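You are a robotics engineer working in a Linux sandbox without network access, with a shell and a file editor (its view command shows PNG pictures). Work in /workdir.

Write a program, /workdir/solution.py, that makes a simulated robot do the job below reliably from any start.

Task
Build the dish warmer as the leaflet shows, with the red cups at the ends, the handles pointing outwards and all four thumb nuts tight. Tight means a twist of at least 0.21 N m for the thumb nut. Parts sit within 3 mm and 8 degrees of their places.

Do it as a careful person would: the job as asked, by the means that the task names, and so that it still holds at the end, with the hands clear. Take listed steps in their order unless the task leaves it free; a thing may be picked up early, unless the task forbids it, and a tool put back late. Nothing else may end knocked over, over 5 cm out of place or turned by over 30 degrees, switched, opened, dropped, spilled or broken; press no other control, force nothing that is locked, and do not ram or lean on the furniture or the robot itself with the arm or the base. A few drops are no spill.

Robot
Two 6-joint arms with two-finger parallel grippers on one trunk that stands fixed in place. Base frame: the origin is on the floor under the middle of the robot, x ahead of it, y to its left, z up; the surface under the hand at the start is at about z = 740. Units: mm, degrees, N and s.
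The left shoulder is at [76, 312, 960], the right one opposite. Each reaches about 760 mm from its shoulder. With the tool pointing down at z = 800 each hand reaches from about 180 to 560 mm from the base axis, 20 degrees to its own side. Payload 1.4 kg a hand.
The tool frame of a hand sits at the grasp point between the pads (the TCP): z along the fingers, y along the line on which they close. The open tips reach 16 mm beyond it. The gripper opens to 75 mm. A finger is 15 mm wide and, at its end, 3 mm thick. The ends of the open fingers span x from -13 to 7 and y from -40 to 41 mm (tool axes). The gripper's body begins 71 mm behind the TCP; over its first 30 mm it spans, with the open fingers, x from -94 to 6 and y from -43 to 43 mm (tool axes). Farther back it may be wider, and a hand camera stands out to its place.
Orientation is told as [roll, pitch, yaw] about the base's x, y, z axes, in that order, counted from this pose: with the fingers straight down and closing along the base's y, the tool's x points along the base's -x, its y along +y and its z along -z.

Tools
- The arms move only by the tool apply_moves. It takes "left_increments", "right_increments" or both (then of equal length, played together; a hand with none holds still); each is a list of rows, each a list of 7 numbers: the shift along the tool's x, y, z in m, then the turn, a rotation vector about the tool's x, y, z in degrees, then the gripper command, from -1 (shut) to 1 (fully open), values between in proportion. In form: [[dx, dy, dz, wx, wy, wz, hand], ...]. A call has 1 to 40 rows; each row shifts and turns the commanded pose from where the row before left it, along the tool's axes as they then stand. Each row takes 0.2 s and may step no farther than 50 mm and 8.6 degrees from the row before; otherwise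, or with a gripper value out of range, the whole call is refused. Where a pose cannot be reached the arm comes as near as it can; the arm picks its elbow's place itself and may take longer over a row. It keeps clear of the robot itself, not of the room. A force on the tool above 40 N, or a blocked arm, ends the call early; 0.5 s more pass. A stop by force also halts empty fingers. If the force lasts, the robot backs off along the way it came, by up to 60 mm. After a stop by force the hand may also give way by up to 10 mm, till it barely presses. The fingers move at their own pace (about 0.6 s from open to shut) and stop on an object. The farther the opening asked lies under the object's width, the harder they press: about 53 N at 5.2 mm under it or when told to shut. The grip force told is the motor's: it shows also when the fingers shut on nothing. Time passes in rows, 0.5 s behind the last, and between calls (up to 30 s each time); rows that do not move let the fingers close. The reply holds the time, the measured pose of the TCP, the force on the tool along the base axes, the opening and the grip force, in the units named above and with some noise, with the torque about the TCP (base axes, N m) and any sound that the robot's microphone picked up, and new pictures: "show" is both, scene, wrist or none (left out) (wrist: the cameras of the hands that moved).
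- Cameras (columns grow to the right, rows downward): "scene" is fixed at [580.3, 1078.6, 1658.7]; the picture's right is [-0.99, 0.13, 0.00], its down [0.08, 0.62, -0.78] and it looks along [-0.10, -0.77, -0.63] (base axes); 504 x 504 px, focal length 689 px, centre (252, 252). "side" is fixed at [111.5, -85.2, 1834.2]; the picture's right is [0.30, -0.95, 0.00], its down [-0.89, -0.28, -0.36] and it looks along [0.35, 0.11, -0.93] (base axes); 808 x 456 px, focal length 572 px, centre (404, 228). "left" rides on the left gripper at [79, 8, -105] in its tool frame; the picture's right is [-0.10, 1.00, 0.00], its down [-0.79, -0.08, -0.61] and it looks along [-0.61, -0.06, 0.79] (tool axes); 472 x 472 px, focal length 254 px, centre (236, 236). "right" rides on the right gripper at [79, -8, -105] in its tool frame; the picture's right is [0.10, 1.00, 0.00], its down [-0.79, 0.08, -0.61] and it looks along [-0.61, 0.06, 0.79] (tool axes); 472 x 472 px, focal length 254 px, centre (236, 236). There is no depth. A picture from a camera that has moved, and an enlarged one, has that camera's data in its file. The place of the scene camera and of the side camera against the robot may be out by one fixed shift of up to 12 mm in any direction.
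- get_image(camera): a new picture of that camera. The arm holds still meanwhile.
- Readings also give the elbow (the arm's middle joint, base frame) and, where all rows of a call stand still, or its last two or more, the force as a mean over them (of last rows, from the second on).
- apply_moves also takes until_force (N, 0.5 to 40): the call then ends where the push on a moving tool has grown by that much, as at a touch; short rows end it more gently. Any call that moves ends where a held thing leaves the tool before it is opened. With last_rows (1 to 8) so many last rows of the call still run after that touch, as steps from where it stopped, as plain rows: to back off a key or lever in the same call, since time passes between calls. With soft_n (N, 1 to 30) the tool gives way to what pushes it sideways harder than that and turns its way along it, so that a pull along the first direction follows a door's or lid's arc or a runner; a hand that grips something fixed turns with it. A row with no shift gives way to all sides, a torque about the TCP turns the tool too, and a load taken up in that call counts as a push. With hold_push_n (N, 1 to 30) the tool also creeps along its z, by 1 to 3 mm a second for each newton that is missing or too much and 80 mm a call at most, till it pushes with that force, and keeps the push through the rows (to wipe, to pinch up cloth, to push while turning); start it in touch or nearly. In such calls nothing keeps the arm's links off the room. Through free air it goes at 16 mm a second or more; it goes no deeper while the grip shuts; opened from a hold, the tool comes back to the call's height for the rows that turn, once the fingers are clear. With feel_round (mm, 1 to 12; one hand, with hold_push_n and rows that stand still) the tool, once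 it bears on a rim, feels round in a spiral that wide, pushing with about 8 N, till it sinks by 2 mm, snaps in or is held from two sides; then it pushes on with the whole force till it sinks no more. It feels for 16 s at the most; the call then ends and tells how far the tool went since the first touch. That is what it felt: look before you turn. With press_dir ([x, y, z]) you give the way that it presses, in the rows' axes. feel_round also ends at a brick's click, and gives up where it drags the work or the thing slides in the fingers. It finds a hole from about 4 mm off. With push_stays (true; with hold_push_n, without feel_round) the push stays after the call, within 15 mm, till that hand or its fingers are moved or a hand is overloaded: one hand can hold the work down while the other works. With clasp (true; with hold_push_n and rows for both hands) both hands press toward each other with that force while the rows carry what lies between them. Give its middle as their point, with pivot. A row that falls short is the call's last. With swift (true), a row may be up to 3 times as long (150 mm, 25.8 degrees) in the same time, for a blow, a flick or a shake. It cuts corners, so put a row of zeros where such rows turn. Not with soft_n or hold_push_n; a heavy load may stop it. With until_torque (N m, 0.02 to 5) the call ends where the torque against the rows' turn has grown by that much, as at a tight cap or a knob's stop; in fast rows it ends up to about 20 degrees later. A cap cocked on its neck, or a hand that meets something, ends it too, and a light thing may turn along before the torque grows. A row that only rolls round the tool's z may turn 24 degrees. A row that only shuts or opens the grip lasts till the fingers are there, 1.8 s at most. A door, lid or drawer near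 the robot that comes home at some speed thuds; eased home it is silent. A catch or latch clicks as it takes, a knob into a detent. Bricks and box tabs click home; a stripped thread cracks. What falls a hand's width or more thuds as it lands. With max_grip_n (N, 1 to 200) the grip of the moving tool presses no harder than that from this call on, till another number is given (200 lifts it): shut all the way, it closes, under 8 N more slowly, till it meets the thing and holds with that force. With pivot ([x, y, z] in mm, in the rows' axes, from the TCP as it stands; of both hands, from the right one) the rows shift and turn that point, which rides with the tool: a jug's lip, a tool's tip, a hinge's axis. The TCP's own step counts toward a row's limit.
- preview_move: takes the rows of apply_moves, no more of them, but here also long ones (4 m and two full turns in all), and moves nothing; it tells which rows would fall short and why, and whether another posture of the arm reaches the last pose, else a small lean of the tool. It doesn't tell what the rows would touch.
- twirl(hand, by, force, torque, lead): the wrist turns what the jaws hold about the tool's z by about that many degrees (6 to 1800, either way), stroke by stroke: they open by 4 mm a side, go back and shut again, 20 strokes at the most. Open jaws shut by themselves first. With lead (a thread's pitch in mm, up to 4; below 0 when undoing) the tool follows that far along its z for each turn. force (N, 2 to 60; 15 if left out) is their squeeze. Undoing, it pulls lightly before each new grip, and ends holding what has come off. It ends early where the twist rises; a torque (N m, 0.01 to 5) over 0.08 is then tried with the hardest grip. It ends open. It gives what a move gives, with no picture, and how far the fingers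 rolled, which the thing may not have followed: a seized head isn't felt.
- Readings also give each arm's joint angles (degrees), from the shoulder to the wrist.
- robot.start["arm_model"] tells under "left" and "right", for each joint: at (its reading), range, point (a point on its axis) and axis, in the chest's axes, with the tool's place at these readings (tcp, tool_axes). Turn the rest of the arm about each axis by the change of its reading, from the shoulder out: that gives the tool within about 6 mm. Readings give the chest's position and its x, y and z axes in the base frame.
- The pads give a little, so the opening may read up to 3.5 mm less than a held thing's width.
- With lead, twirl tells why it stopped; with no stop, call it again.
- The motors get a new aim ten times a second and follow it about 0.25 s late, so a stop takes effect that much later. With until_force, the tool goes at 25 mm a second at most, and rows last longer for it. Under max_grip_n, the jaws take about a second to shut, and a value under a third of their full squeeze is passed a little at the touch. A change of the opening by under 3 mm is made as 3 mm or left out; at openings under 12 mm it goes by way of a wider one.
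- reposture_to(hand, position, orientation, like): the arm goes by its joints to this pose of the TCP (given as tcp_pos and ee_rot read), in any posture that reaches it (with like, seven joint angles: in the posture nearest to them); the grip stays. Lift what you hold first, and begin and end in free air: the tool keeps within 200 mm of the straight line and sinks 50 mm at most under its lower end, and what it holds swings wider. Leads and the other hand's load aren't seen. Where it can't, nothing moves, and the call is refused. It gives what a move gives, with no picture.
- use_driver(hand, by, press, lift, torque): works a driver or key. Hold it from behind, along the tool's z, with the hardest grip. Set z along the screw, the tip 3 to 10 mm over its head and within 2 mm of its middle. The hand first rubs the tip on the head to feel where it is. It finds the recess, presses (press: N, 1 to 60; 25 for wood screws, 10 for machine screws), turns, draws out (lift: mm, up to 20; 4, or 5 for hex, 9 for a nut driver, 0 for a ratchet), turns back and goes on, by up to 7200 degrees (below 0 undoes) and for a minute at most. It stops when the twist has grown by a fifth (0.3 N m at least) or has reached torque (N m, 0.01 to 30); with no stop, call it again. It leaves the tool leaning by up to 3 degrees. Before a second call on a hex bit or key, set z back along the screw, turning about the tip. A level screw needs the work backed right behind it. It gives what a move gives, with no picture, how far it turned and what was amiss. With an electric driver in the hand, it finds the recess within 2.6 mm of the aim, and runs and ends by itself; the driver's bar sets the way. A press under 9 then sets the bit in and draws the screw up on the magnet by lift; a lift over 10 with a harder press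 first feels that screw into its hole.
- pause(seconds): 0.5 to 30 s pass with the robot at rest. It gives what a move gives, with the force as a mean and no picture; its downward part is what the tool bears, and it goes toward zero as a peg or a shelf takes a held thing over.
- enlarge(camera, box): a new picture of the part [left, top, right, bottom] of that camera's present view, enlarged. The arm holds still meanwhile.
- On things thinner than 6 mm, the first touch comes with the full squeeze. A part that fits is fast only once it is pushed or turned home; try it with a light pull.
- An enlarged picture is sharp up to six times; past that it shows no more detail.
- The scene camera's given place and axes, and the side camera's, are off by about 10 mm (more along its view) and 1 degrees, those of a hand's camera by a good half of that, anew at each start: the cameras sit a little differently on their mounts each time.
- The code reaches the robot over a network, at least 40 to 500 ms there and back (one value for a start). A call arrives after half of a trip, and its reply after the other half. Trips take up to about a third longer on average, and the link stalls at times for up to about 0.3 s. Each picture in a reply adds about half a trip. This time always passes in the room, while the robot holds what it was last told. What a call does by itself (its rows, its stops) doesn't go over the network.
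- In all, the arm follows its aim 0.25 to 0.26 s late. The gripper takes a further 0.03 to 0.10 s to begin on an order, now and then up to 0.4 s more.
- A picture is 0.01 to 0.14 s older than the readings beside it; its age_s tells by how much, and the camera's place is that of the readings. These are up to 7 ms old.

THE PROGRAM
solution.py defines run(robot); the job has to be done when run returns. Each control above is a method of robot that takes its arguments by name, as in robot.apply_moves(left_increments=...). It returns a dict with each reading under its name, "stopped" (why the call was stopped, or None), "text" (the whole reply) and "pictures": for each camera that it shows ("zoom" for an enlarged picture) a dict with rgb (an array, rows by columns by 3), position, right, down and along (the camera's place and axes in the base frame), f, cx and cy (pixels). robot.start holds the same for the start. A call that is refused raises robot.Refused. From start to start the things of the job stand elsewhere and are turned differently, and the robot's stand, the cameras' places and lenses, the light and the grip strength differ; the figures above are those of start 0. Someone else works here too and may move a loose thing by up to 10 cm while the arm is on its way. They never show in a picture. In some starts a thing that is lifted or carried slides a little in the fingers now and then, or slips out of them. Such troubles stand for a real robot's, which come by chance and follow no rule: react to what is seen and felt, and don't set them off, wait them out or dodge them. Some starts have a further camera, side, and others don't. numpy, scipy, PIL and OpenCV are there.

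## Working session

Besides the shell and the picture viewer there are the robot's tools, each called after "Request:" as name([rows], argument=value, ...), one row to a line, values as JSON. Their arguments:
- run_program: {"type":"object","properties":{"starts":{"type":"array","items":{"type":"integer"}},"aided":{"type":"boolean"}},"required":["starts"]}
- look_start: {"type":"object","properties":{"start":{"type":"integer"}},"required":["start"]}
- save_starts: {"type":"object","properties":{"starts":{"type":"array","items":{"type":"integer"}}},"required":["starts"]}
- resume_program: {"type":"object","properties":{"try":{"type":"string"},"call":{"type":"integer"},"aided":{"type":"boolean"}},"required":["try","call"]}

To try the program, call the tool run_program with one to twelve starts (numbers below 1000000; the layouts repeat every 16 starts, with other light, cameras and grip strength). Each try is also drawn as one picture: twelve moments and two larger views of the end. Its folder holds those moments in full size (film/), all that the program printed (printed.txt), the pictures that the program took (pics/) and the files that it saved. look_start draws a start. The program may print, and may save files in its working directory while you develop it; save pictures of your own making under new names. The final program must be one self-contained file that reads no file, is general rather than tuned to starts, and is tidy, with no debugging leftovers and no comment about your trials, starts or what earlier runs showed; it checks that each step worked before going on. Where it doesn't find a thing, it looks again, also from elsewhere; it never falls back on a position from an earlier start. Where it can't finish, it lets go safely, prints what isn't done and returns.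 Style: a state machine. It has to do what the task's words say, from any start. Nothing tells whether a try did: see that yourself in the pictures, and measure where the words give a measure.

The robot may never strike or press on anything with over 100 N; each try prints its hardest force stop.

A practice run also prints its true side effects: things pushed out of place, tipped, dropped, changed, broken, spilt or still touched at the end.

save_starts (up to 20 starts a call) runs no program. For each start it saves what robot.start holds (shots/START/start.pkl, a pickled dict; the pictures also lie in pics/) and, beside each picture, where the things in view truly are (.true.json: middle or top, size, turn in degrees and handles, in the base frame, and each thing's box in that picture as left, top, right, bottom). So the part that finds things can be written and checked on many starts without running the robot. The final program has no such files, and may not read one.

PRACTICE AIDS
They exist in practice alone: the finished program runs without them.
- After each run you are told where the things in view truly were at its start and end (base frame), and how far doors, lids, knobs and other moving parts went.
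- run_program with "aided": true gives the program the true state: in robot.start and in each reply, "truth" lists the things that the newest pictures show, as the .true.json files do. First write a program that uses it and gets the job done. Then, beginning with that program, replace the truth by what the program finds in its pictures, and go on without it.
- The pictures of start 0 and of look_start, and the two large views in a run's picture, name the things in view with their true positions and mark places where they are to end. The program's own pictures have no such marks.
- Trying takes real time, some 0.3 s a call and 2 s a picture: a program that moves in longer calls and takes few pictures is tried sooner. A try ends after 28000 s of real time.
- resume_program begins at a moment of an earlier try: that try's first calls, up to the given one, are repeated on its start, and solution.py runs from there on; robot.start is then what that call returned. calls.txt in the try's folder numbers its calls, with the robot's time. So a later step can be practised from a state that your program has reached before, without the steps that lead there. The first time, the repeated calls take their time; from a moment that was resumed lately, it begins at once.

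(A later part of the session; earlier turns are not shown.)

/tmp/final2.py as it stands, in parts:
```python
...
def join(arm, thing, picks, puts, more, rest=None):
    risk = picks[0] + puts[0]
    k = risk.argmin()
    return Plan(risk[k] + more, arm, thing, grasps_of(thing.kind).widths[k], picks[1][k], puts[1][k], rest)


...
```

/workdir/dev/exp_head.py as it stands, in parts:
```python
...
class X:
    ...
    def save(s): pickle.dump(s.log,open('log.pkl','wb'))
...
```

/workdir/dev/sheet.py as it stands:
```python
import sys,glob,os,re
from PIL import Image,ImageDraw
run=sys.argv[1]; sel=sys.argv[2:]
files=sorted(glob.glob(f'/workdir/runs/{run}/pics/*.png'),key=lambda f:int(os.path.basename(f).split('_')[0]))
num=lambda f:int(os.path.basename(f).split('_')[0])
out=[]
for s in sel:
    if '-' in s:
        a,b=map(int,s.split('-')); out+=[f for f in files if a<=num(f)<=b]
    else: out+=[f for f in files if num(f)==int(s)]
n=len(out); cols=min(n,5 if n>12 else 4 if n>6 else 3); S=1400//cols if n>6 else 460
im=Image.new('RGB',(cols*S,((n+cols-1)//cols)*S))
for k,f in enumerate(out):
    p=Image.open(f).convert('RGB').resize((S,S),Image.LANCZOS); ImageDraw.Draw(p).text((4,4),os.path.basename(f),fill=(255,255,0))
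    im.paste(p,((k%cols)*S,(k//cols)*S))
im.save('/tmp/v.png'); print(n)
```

View /tmp/v.png

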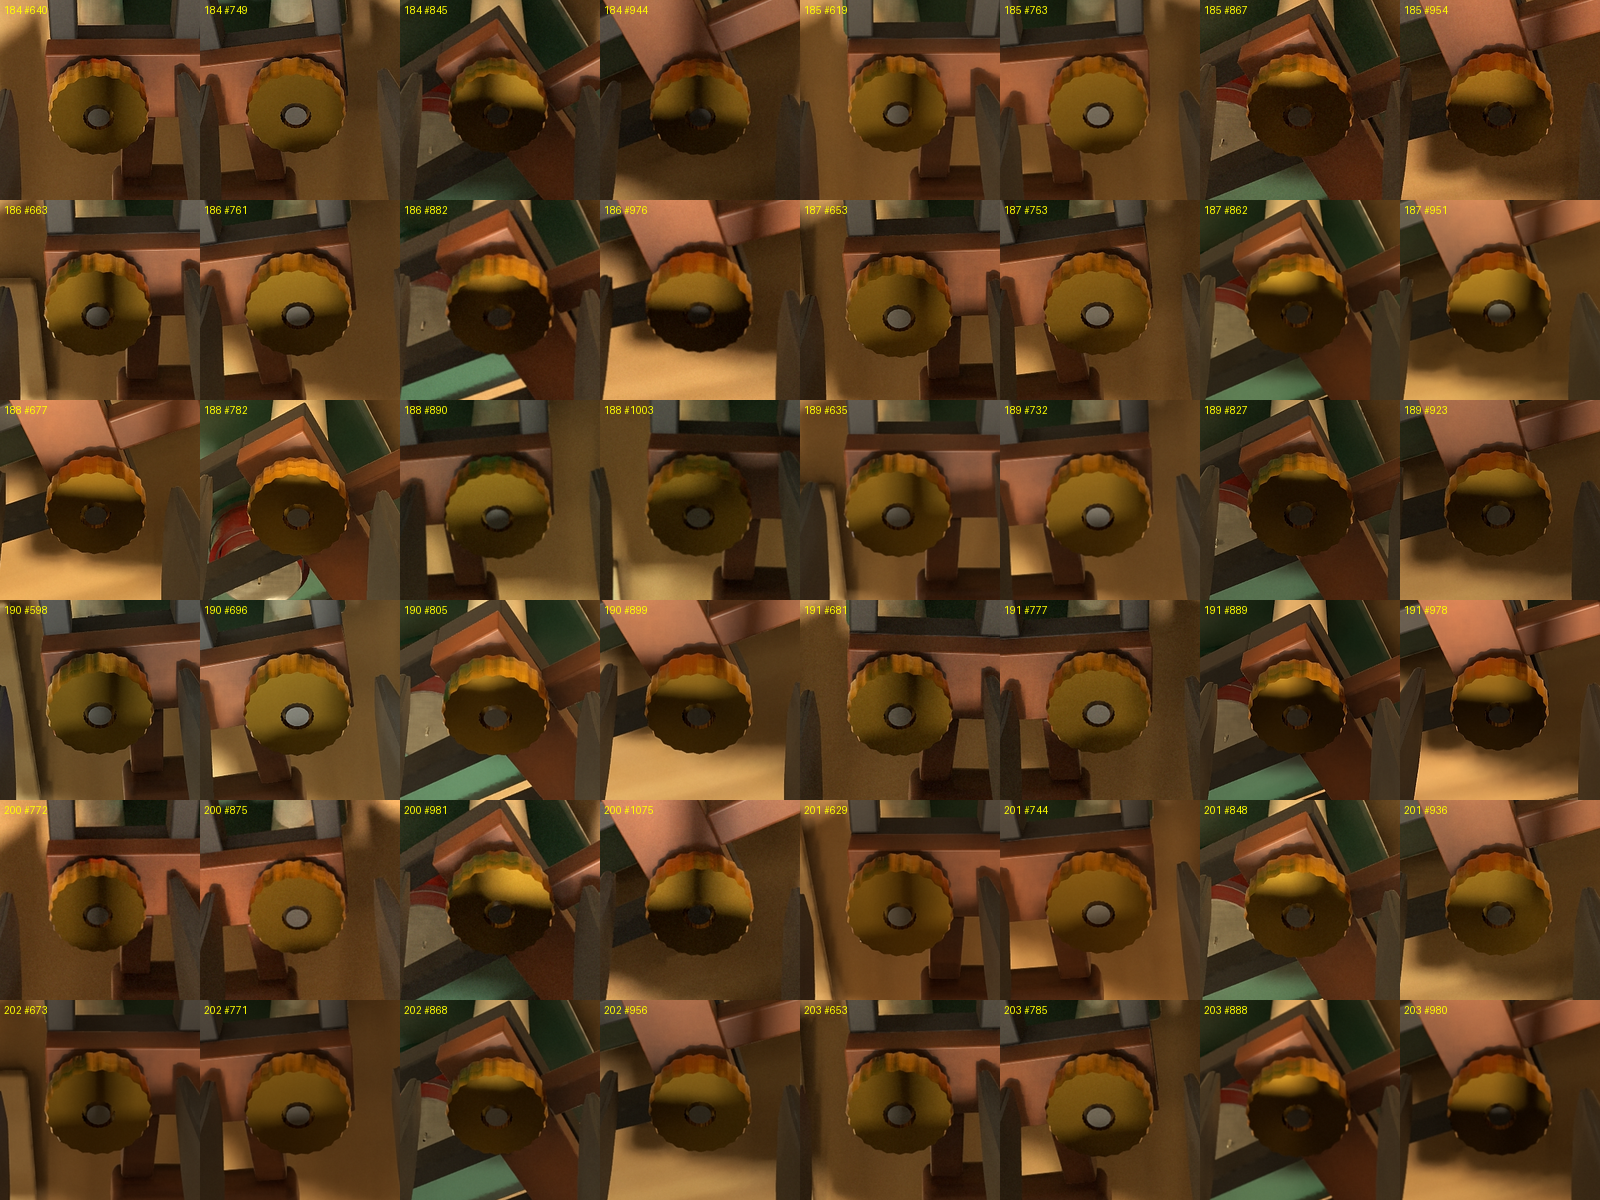

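View /tmp/w0.png

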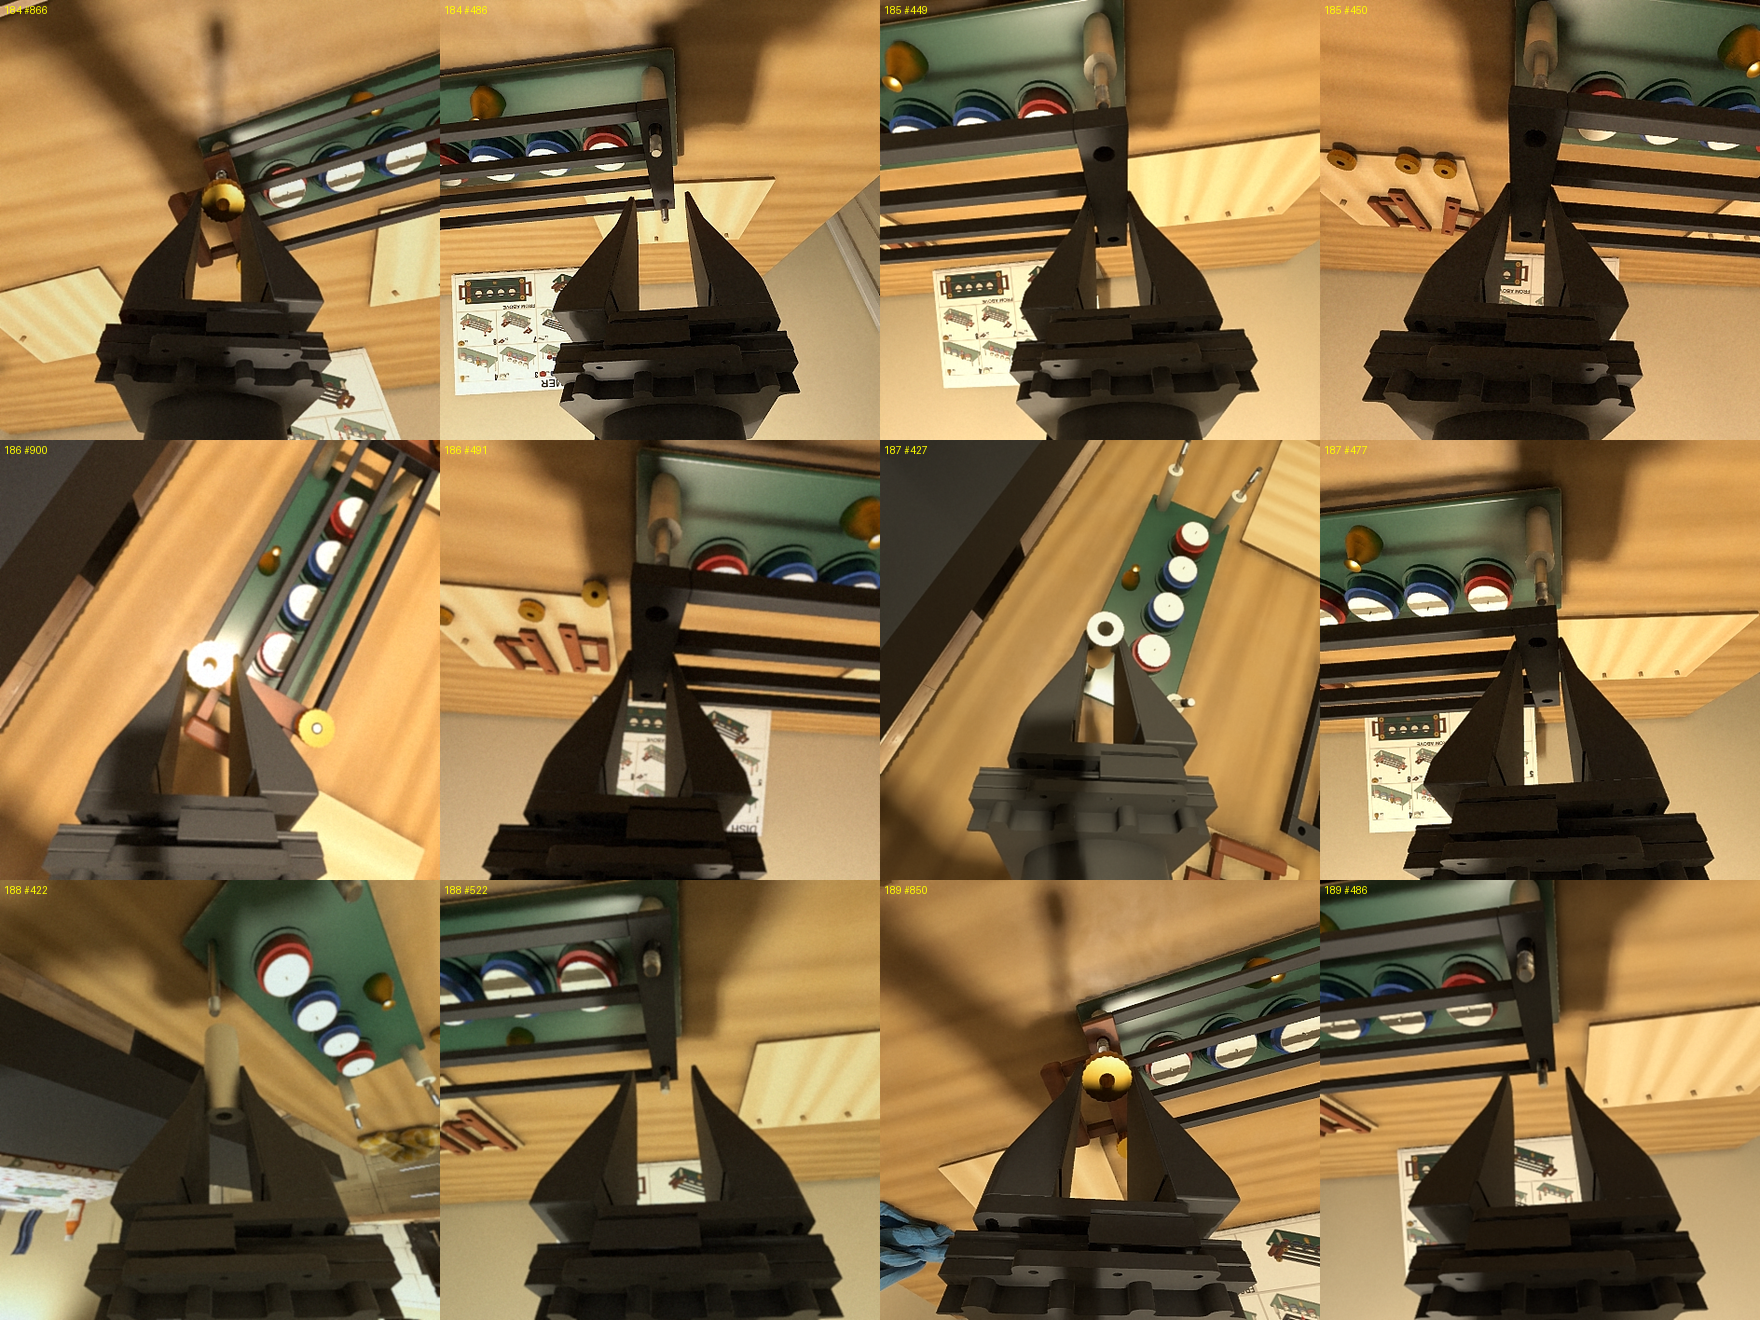

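View /tmp/w1.png

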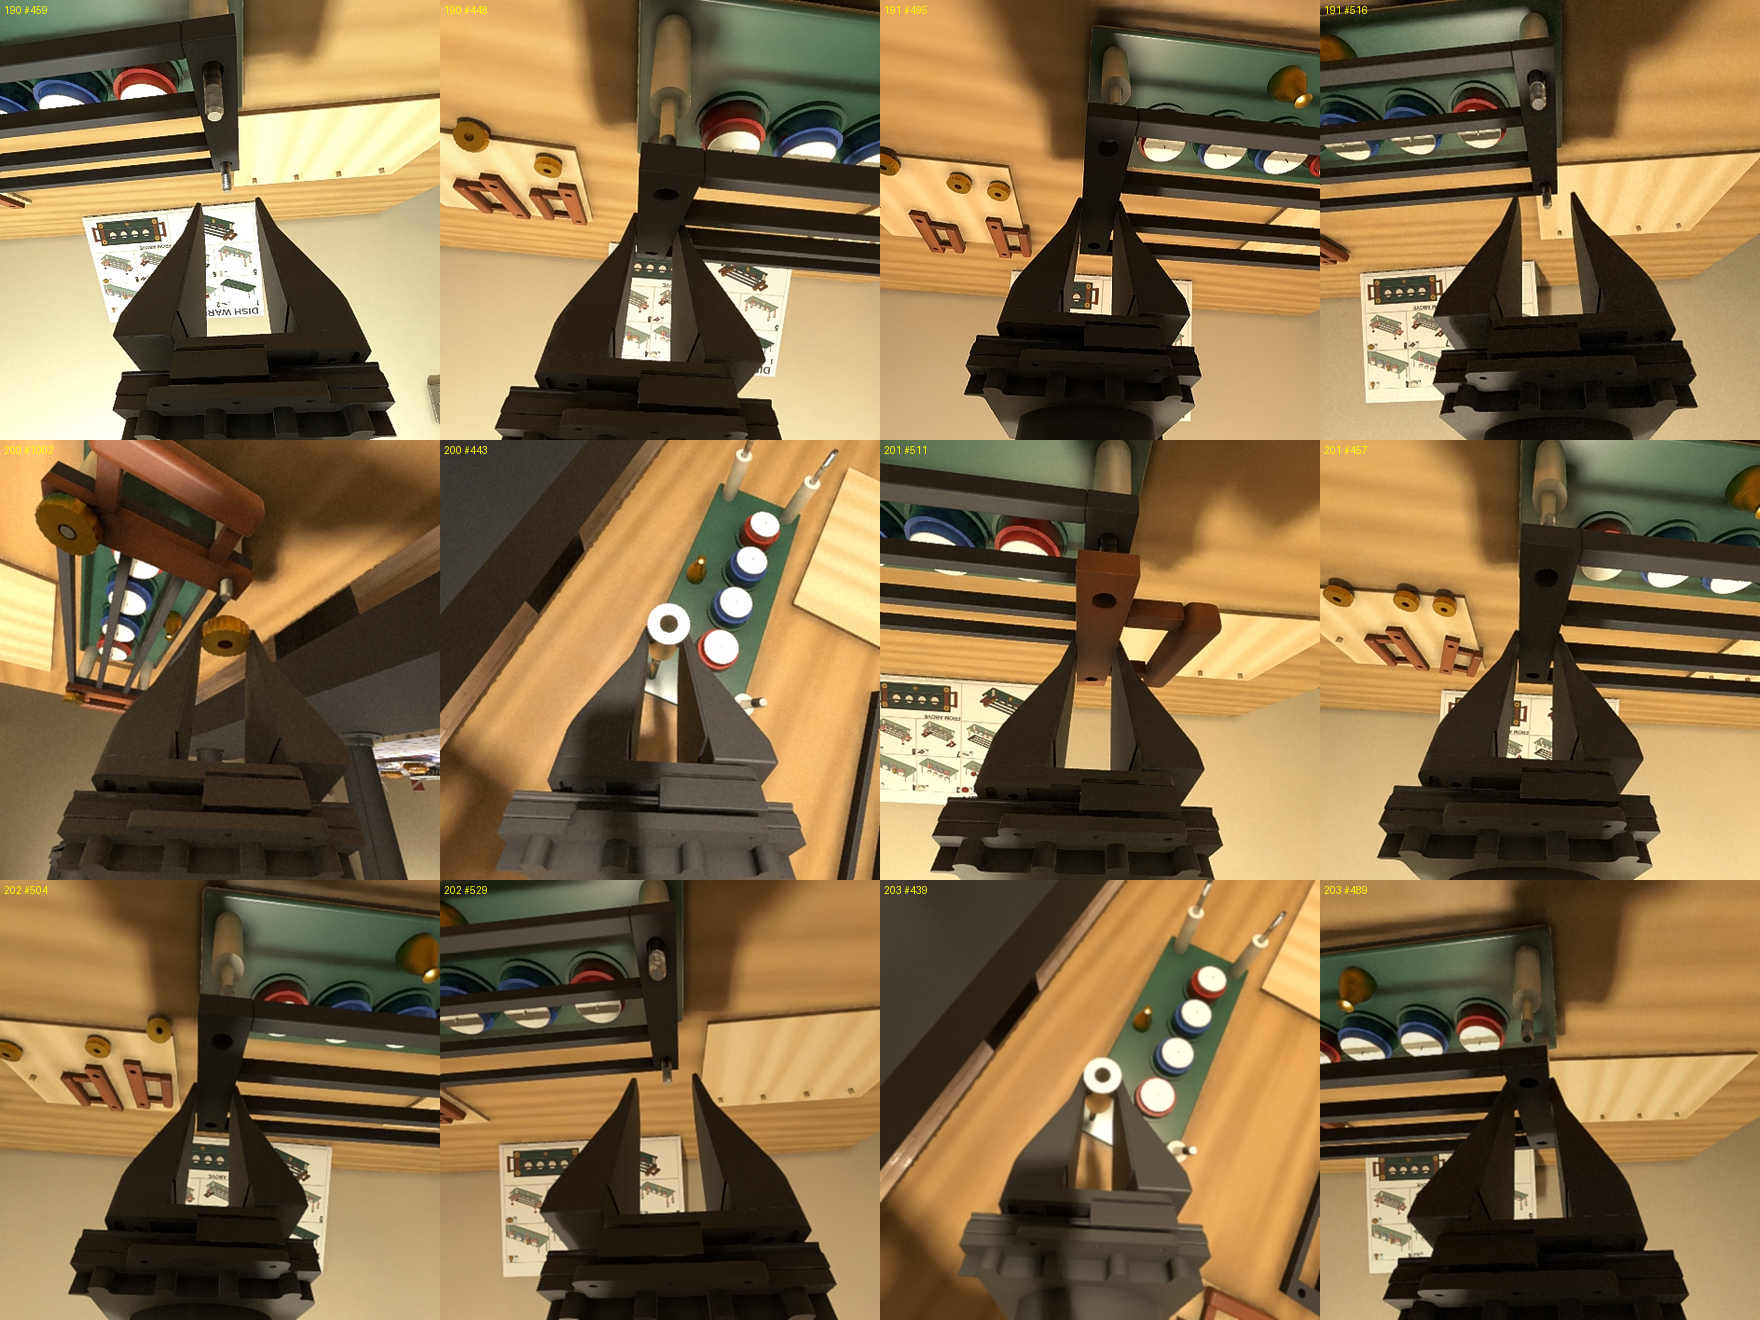

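```bash
cd /workdir && python3 - <<'EOF'
import glob,json,os
for run,a,b in (('190',270,900),('200',440,640),('185',320,440),('186',330,480)):
    fs=sorted(glob.glob(f'/workdir/runs/057_start{run}/pics/*.json'),key=lambda f:int(os.path.basename(f).split('_')[0]))
    print(run,' '.join('%s:%d'%(os.path.basename(f).split('_')[0],json.load(open(f))['f']) for f in fs if a<int(os.path.basename(f).split('_')[0])<b and (run!='190' or json.load(open(f))['f']<260)))
EOF
python3 dev/sheet.py 057_start200 485-575
```

```text
190 290:254 315:254 337:254 361:254 387:254 411:254 437:254 438:254 440:254 441:259 444:254 445:259 447:254 448:259 450:254 459:254 471:254 494:254 519:254 622:254 717:254 824:254
200 441:799 443:254 445:662 447:662 450:677 455:799 458:315 470:254 477:351 478:315 485:254 486:254 488:298 489:262 491:298 492:262 494:298 495:262 497:300 498:265 500:299 501:269 505:295 506:270 509:292 510:273 513:289 514:269 517:289 518:268 522:296 523:276 527:291 528:273 532:294 533:275 550:303 552:275 558:351 559:316 566:254 567:254 569:300 570:263 572:299 573:261 575:302 576:266 578:305 579:269 581:307 582:272 585:305 586:272 590:306 591:271 596:314 597:280 601:316 602:282 606:317 607:284 611:311 612:282 617:314 618:283 623:254 627:319 632:470 634:254 636:275 638:280
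185 322:254 324:573 326:590 328:593 330:605 336:799 340:605 342:521 345:749 352:799 354:254 356:415 358:429 360:452 365:784 369:727 375:799 377:254 379:372 381:388 384:393 386:415 391:731 394:731 400:799 403:254 405:373 407:392 409:416 414:745 419:319 420:319 435:254
186 332:386 335:388 337:405 342:745 345:648 353:718 355:254 357:333 359:334 361:338 363:349 366:350 368:349 371:371 376:673 380:709 387:799 389:254 391:608 393:608 395:608 397:618 403:799 408:433 410:501 414:670 422:799 424:799 432:799 439:799 441:254 443:512 445:519 447:535 452:799 459:300 460:315 476:254
37
```

View /tmp/v.png

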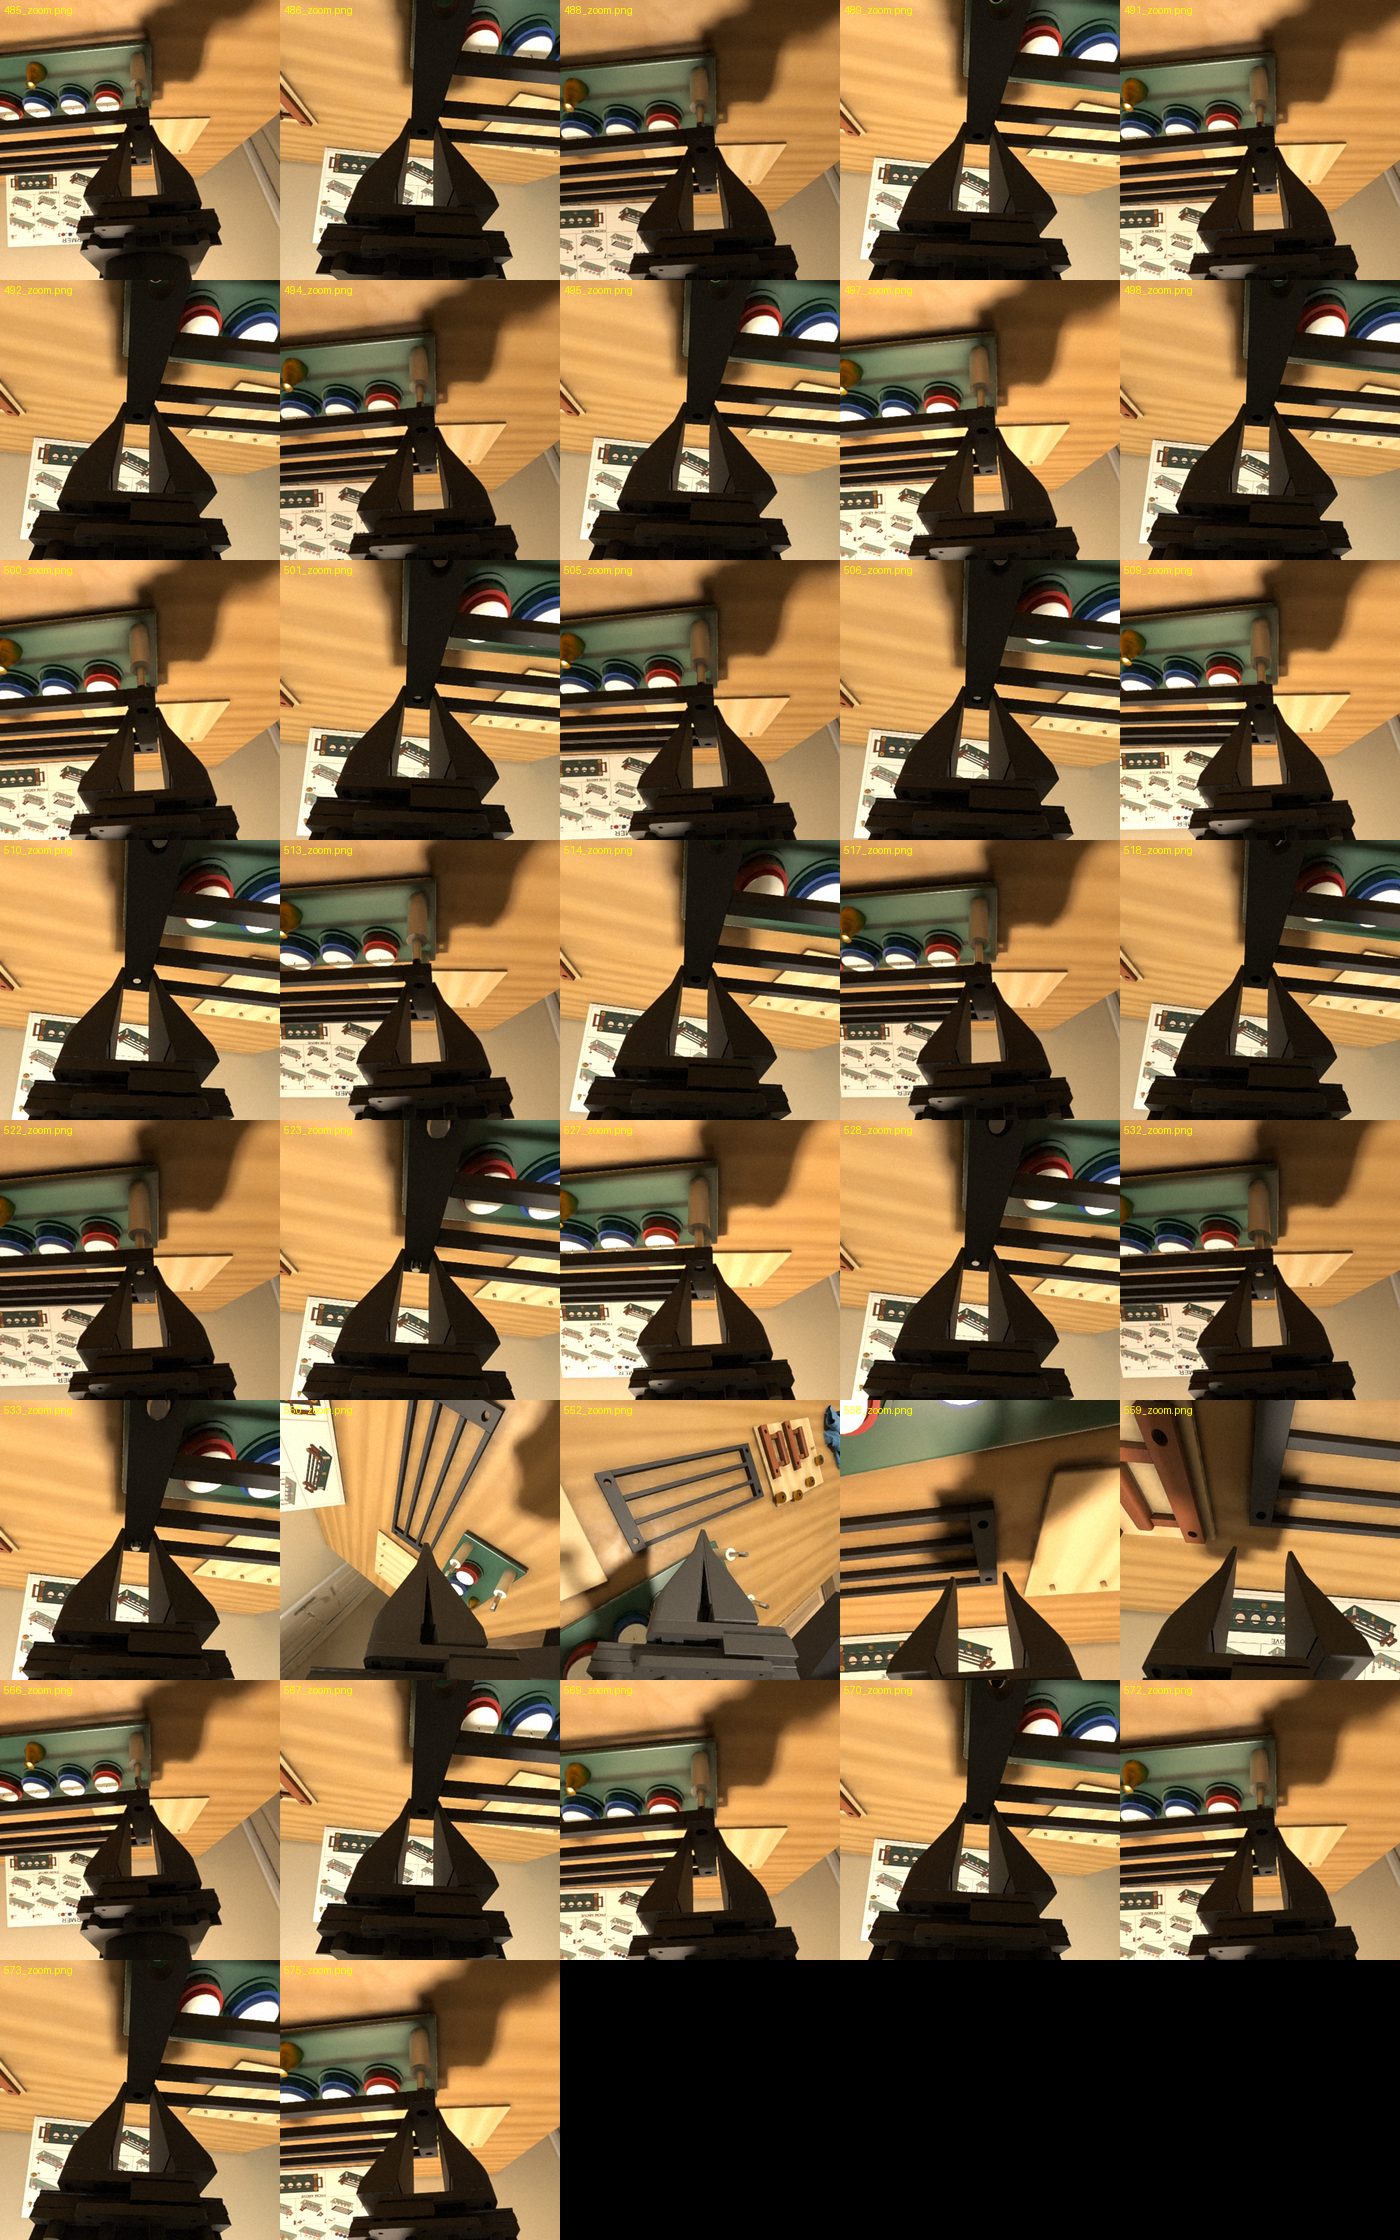

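```bash
cd /workdir && python3 - <<'EOF'
from PIL import Image,ImageDraw
import glob
T=[('190',361),('190',411),('190',717),('190',824),('185',330),('185',336),('185',340),('185',342),('186',397),('186',403),('186',408),('186',410)]
im=Image.new('RGB',(1400,1050))
for k,(r,n) in enumerate(T):
    f=glob.glob(f'/workdir/runs/057_start{r}/pics/{n:03d}_*.png')[0]
    p=Image.open(f).convert('RGB').resize((350,350),Image.LANCZOS); ImageDraw.Draw(p).text((4,4),f'{r} #{n}',fill=(255,255,0)); im.paste(p,(k%4*350,k//4*350))
im.save('/tmp/v.png')
EOF
cmp solution.py /tmp/final2.py && cmp solution.py runs/057_start203/solution.py && echo unchanged; sed -n 1,40p solution.py; grep -n "#" solution.py | grep -iE "start|trial|run |earlier|debug|todo" | head
```

```text
unchanged
"""Builds the dish warmer of the leaflet with two arms.

Units are mm and degrees, and a pose is a 4 x 4 matrix in the robot's base frame. The file goes
from geometry over vision, arm control and planning to the job itself, which is a state machine.
"""
import itertools
from contextlib import suppress
from copy import copy
from dataclasses import dataclass, replace
from enum import Enum, auto
from functools import cached_property, lru_cache

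import cv2
import numpy as np
from scipy.optimize import least_squares
from scipy.spatial import ConvexHull
from scipy.spatial.transform import Rotation

# ---------------------------------------------------------------- poses

X, Y, Z = np.eye(3)
RAD = np.pi / 180
TABLE = 740.0
HANDS = ("left", "right")
DOWN = np.diag([-1.0, 1.0, -1.0])


def unit(v):
    return v / np.maximum(np.linalg.norm(v, axis=-1, keepdims=True), 1e-9)


def rot(vector):
    """Rotation matrices of rotation vectors."""
    matrices = Rotation.from_rotvec(np.reshape(vector, (-1, 3)) * RAD).as_matrix()
    return matrices.reshape(np.shape(vector) + (3,))


def rotvec(matrix):
    return Rotation.from_matrix(matrix).as_rotvec() / RAD
```

View /tmp/v.png

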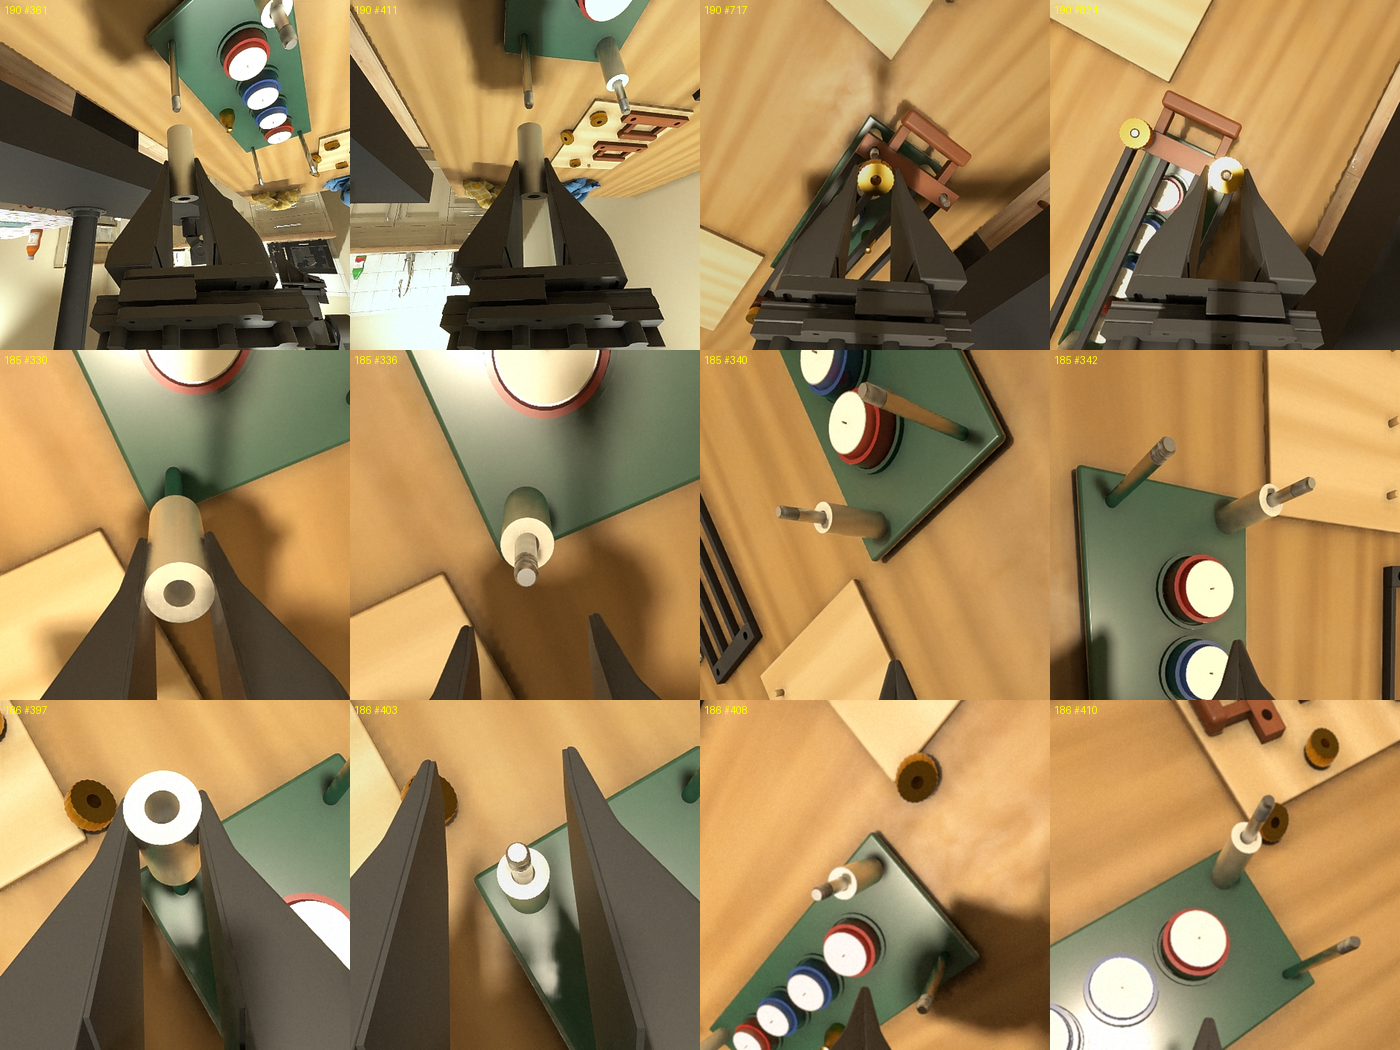

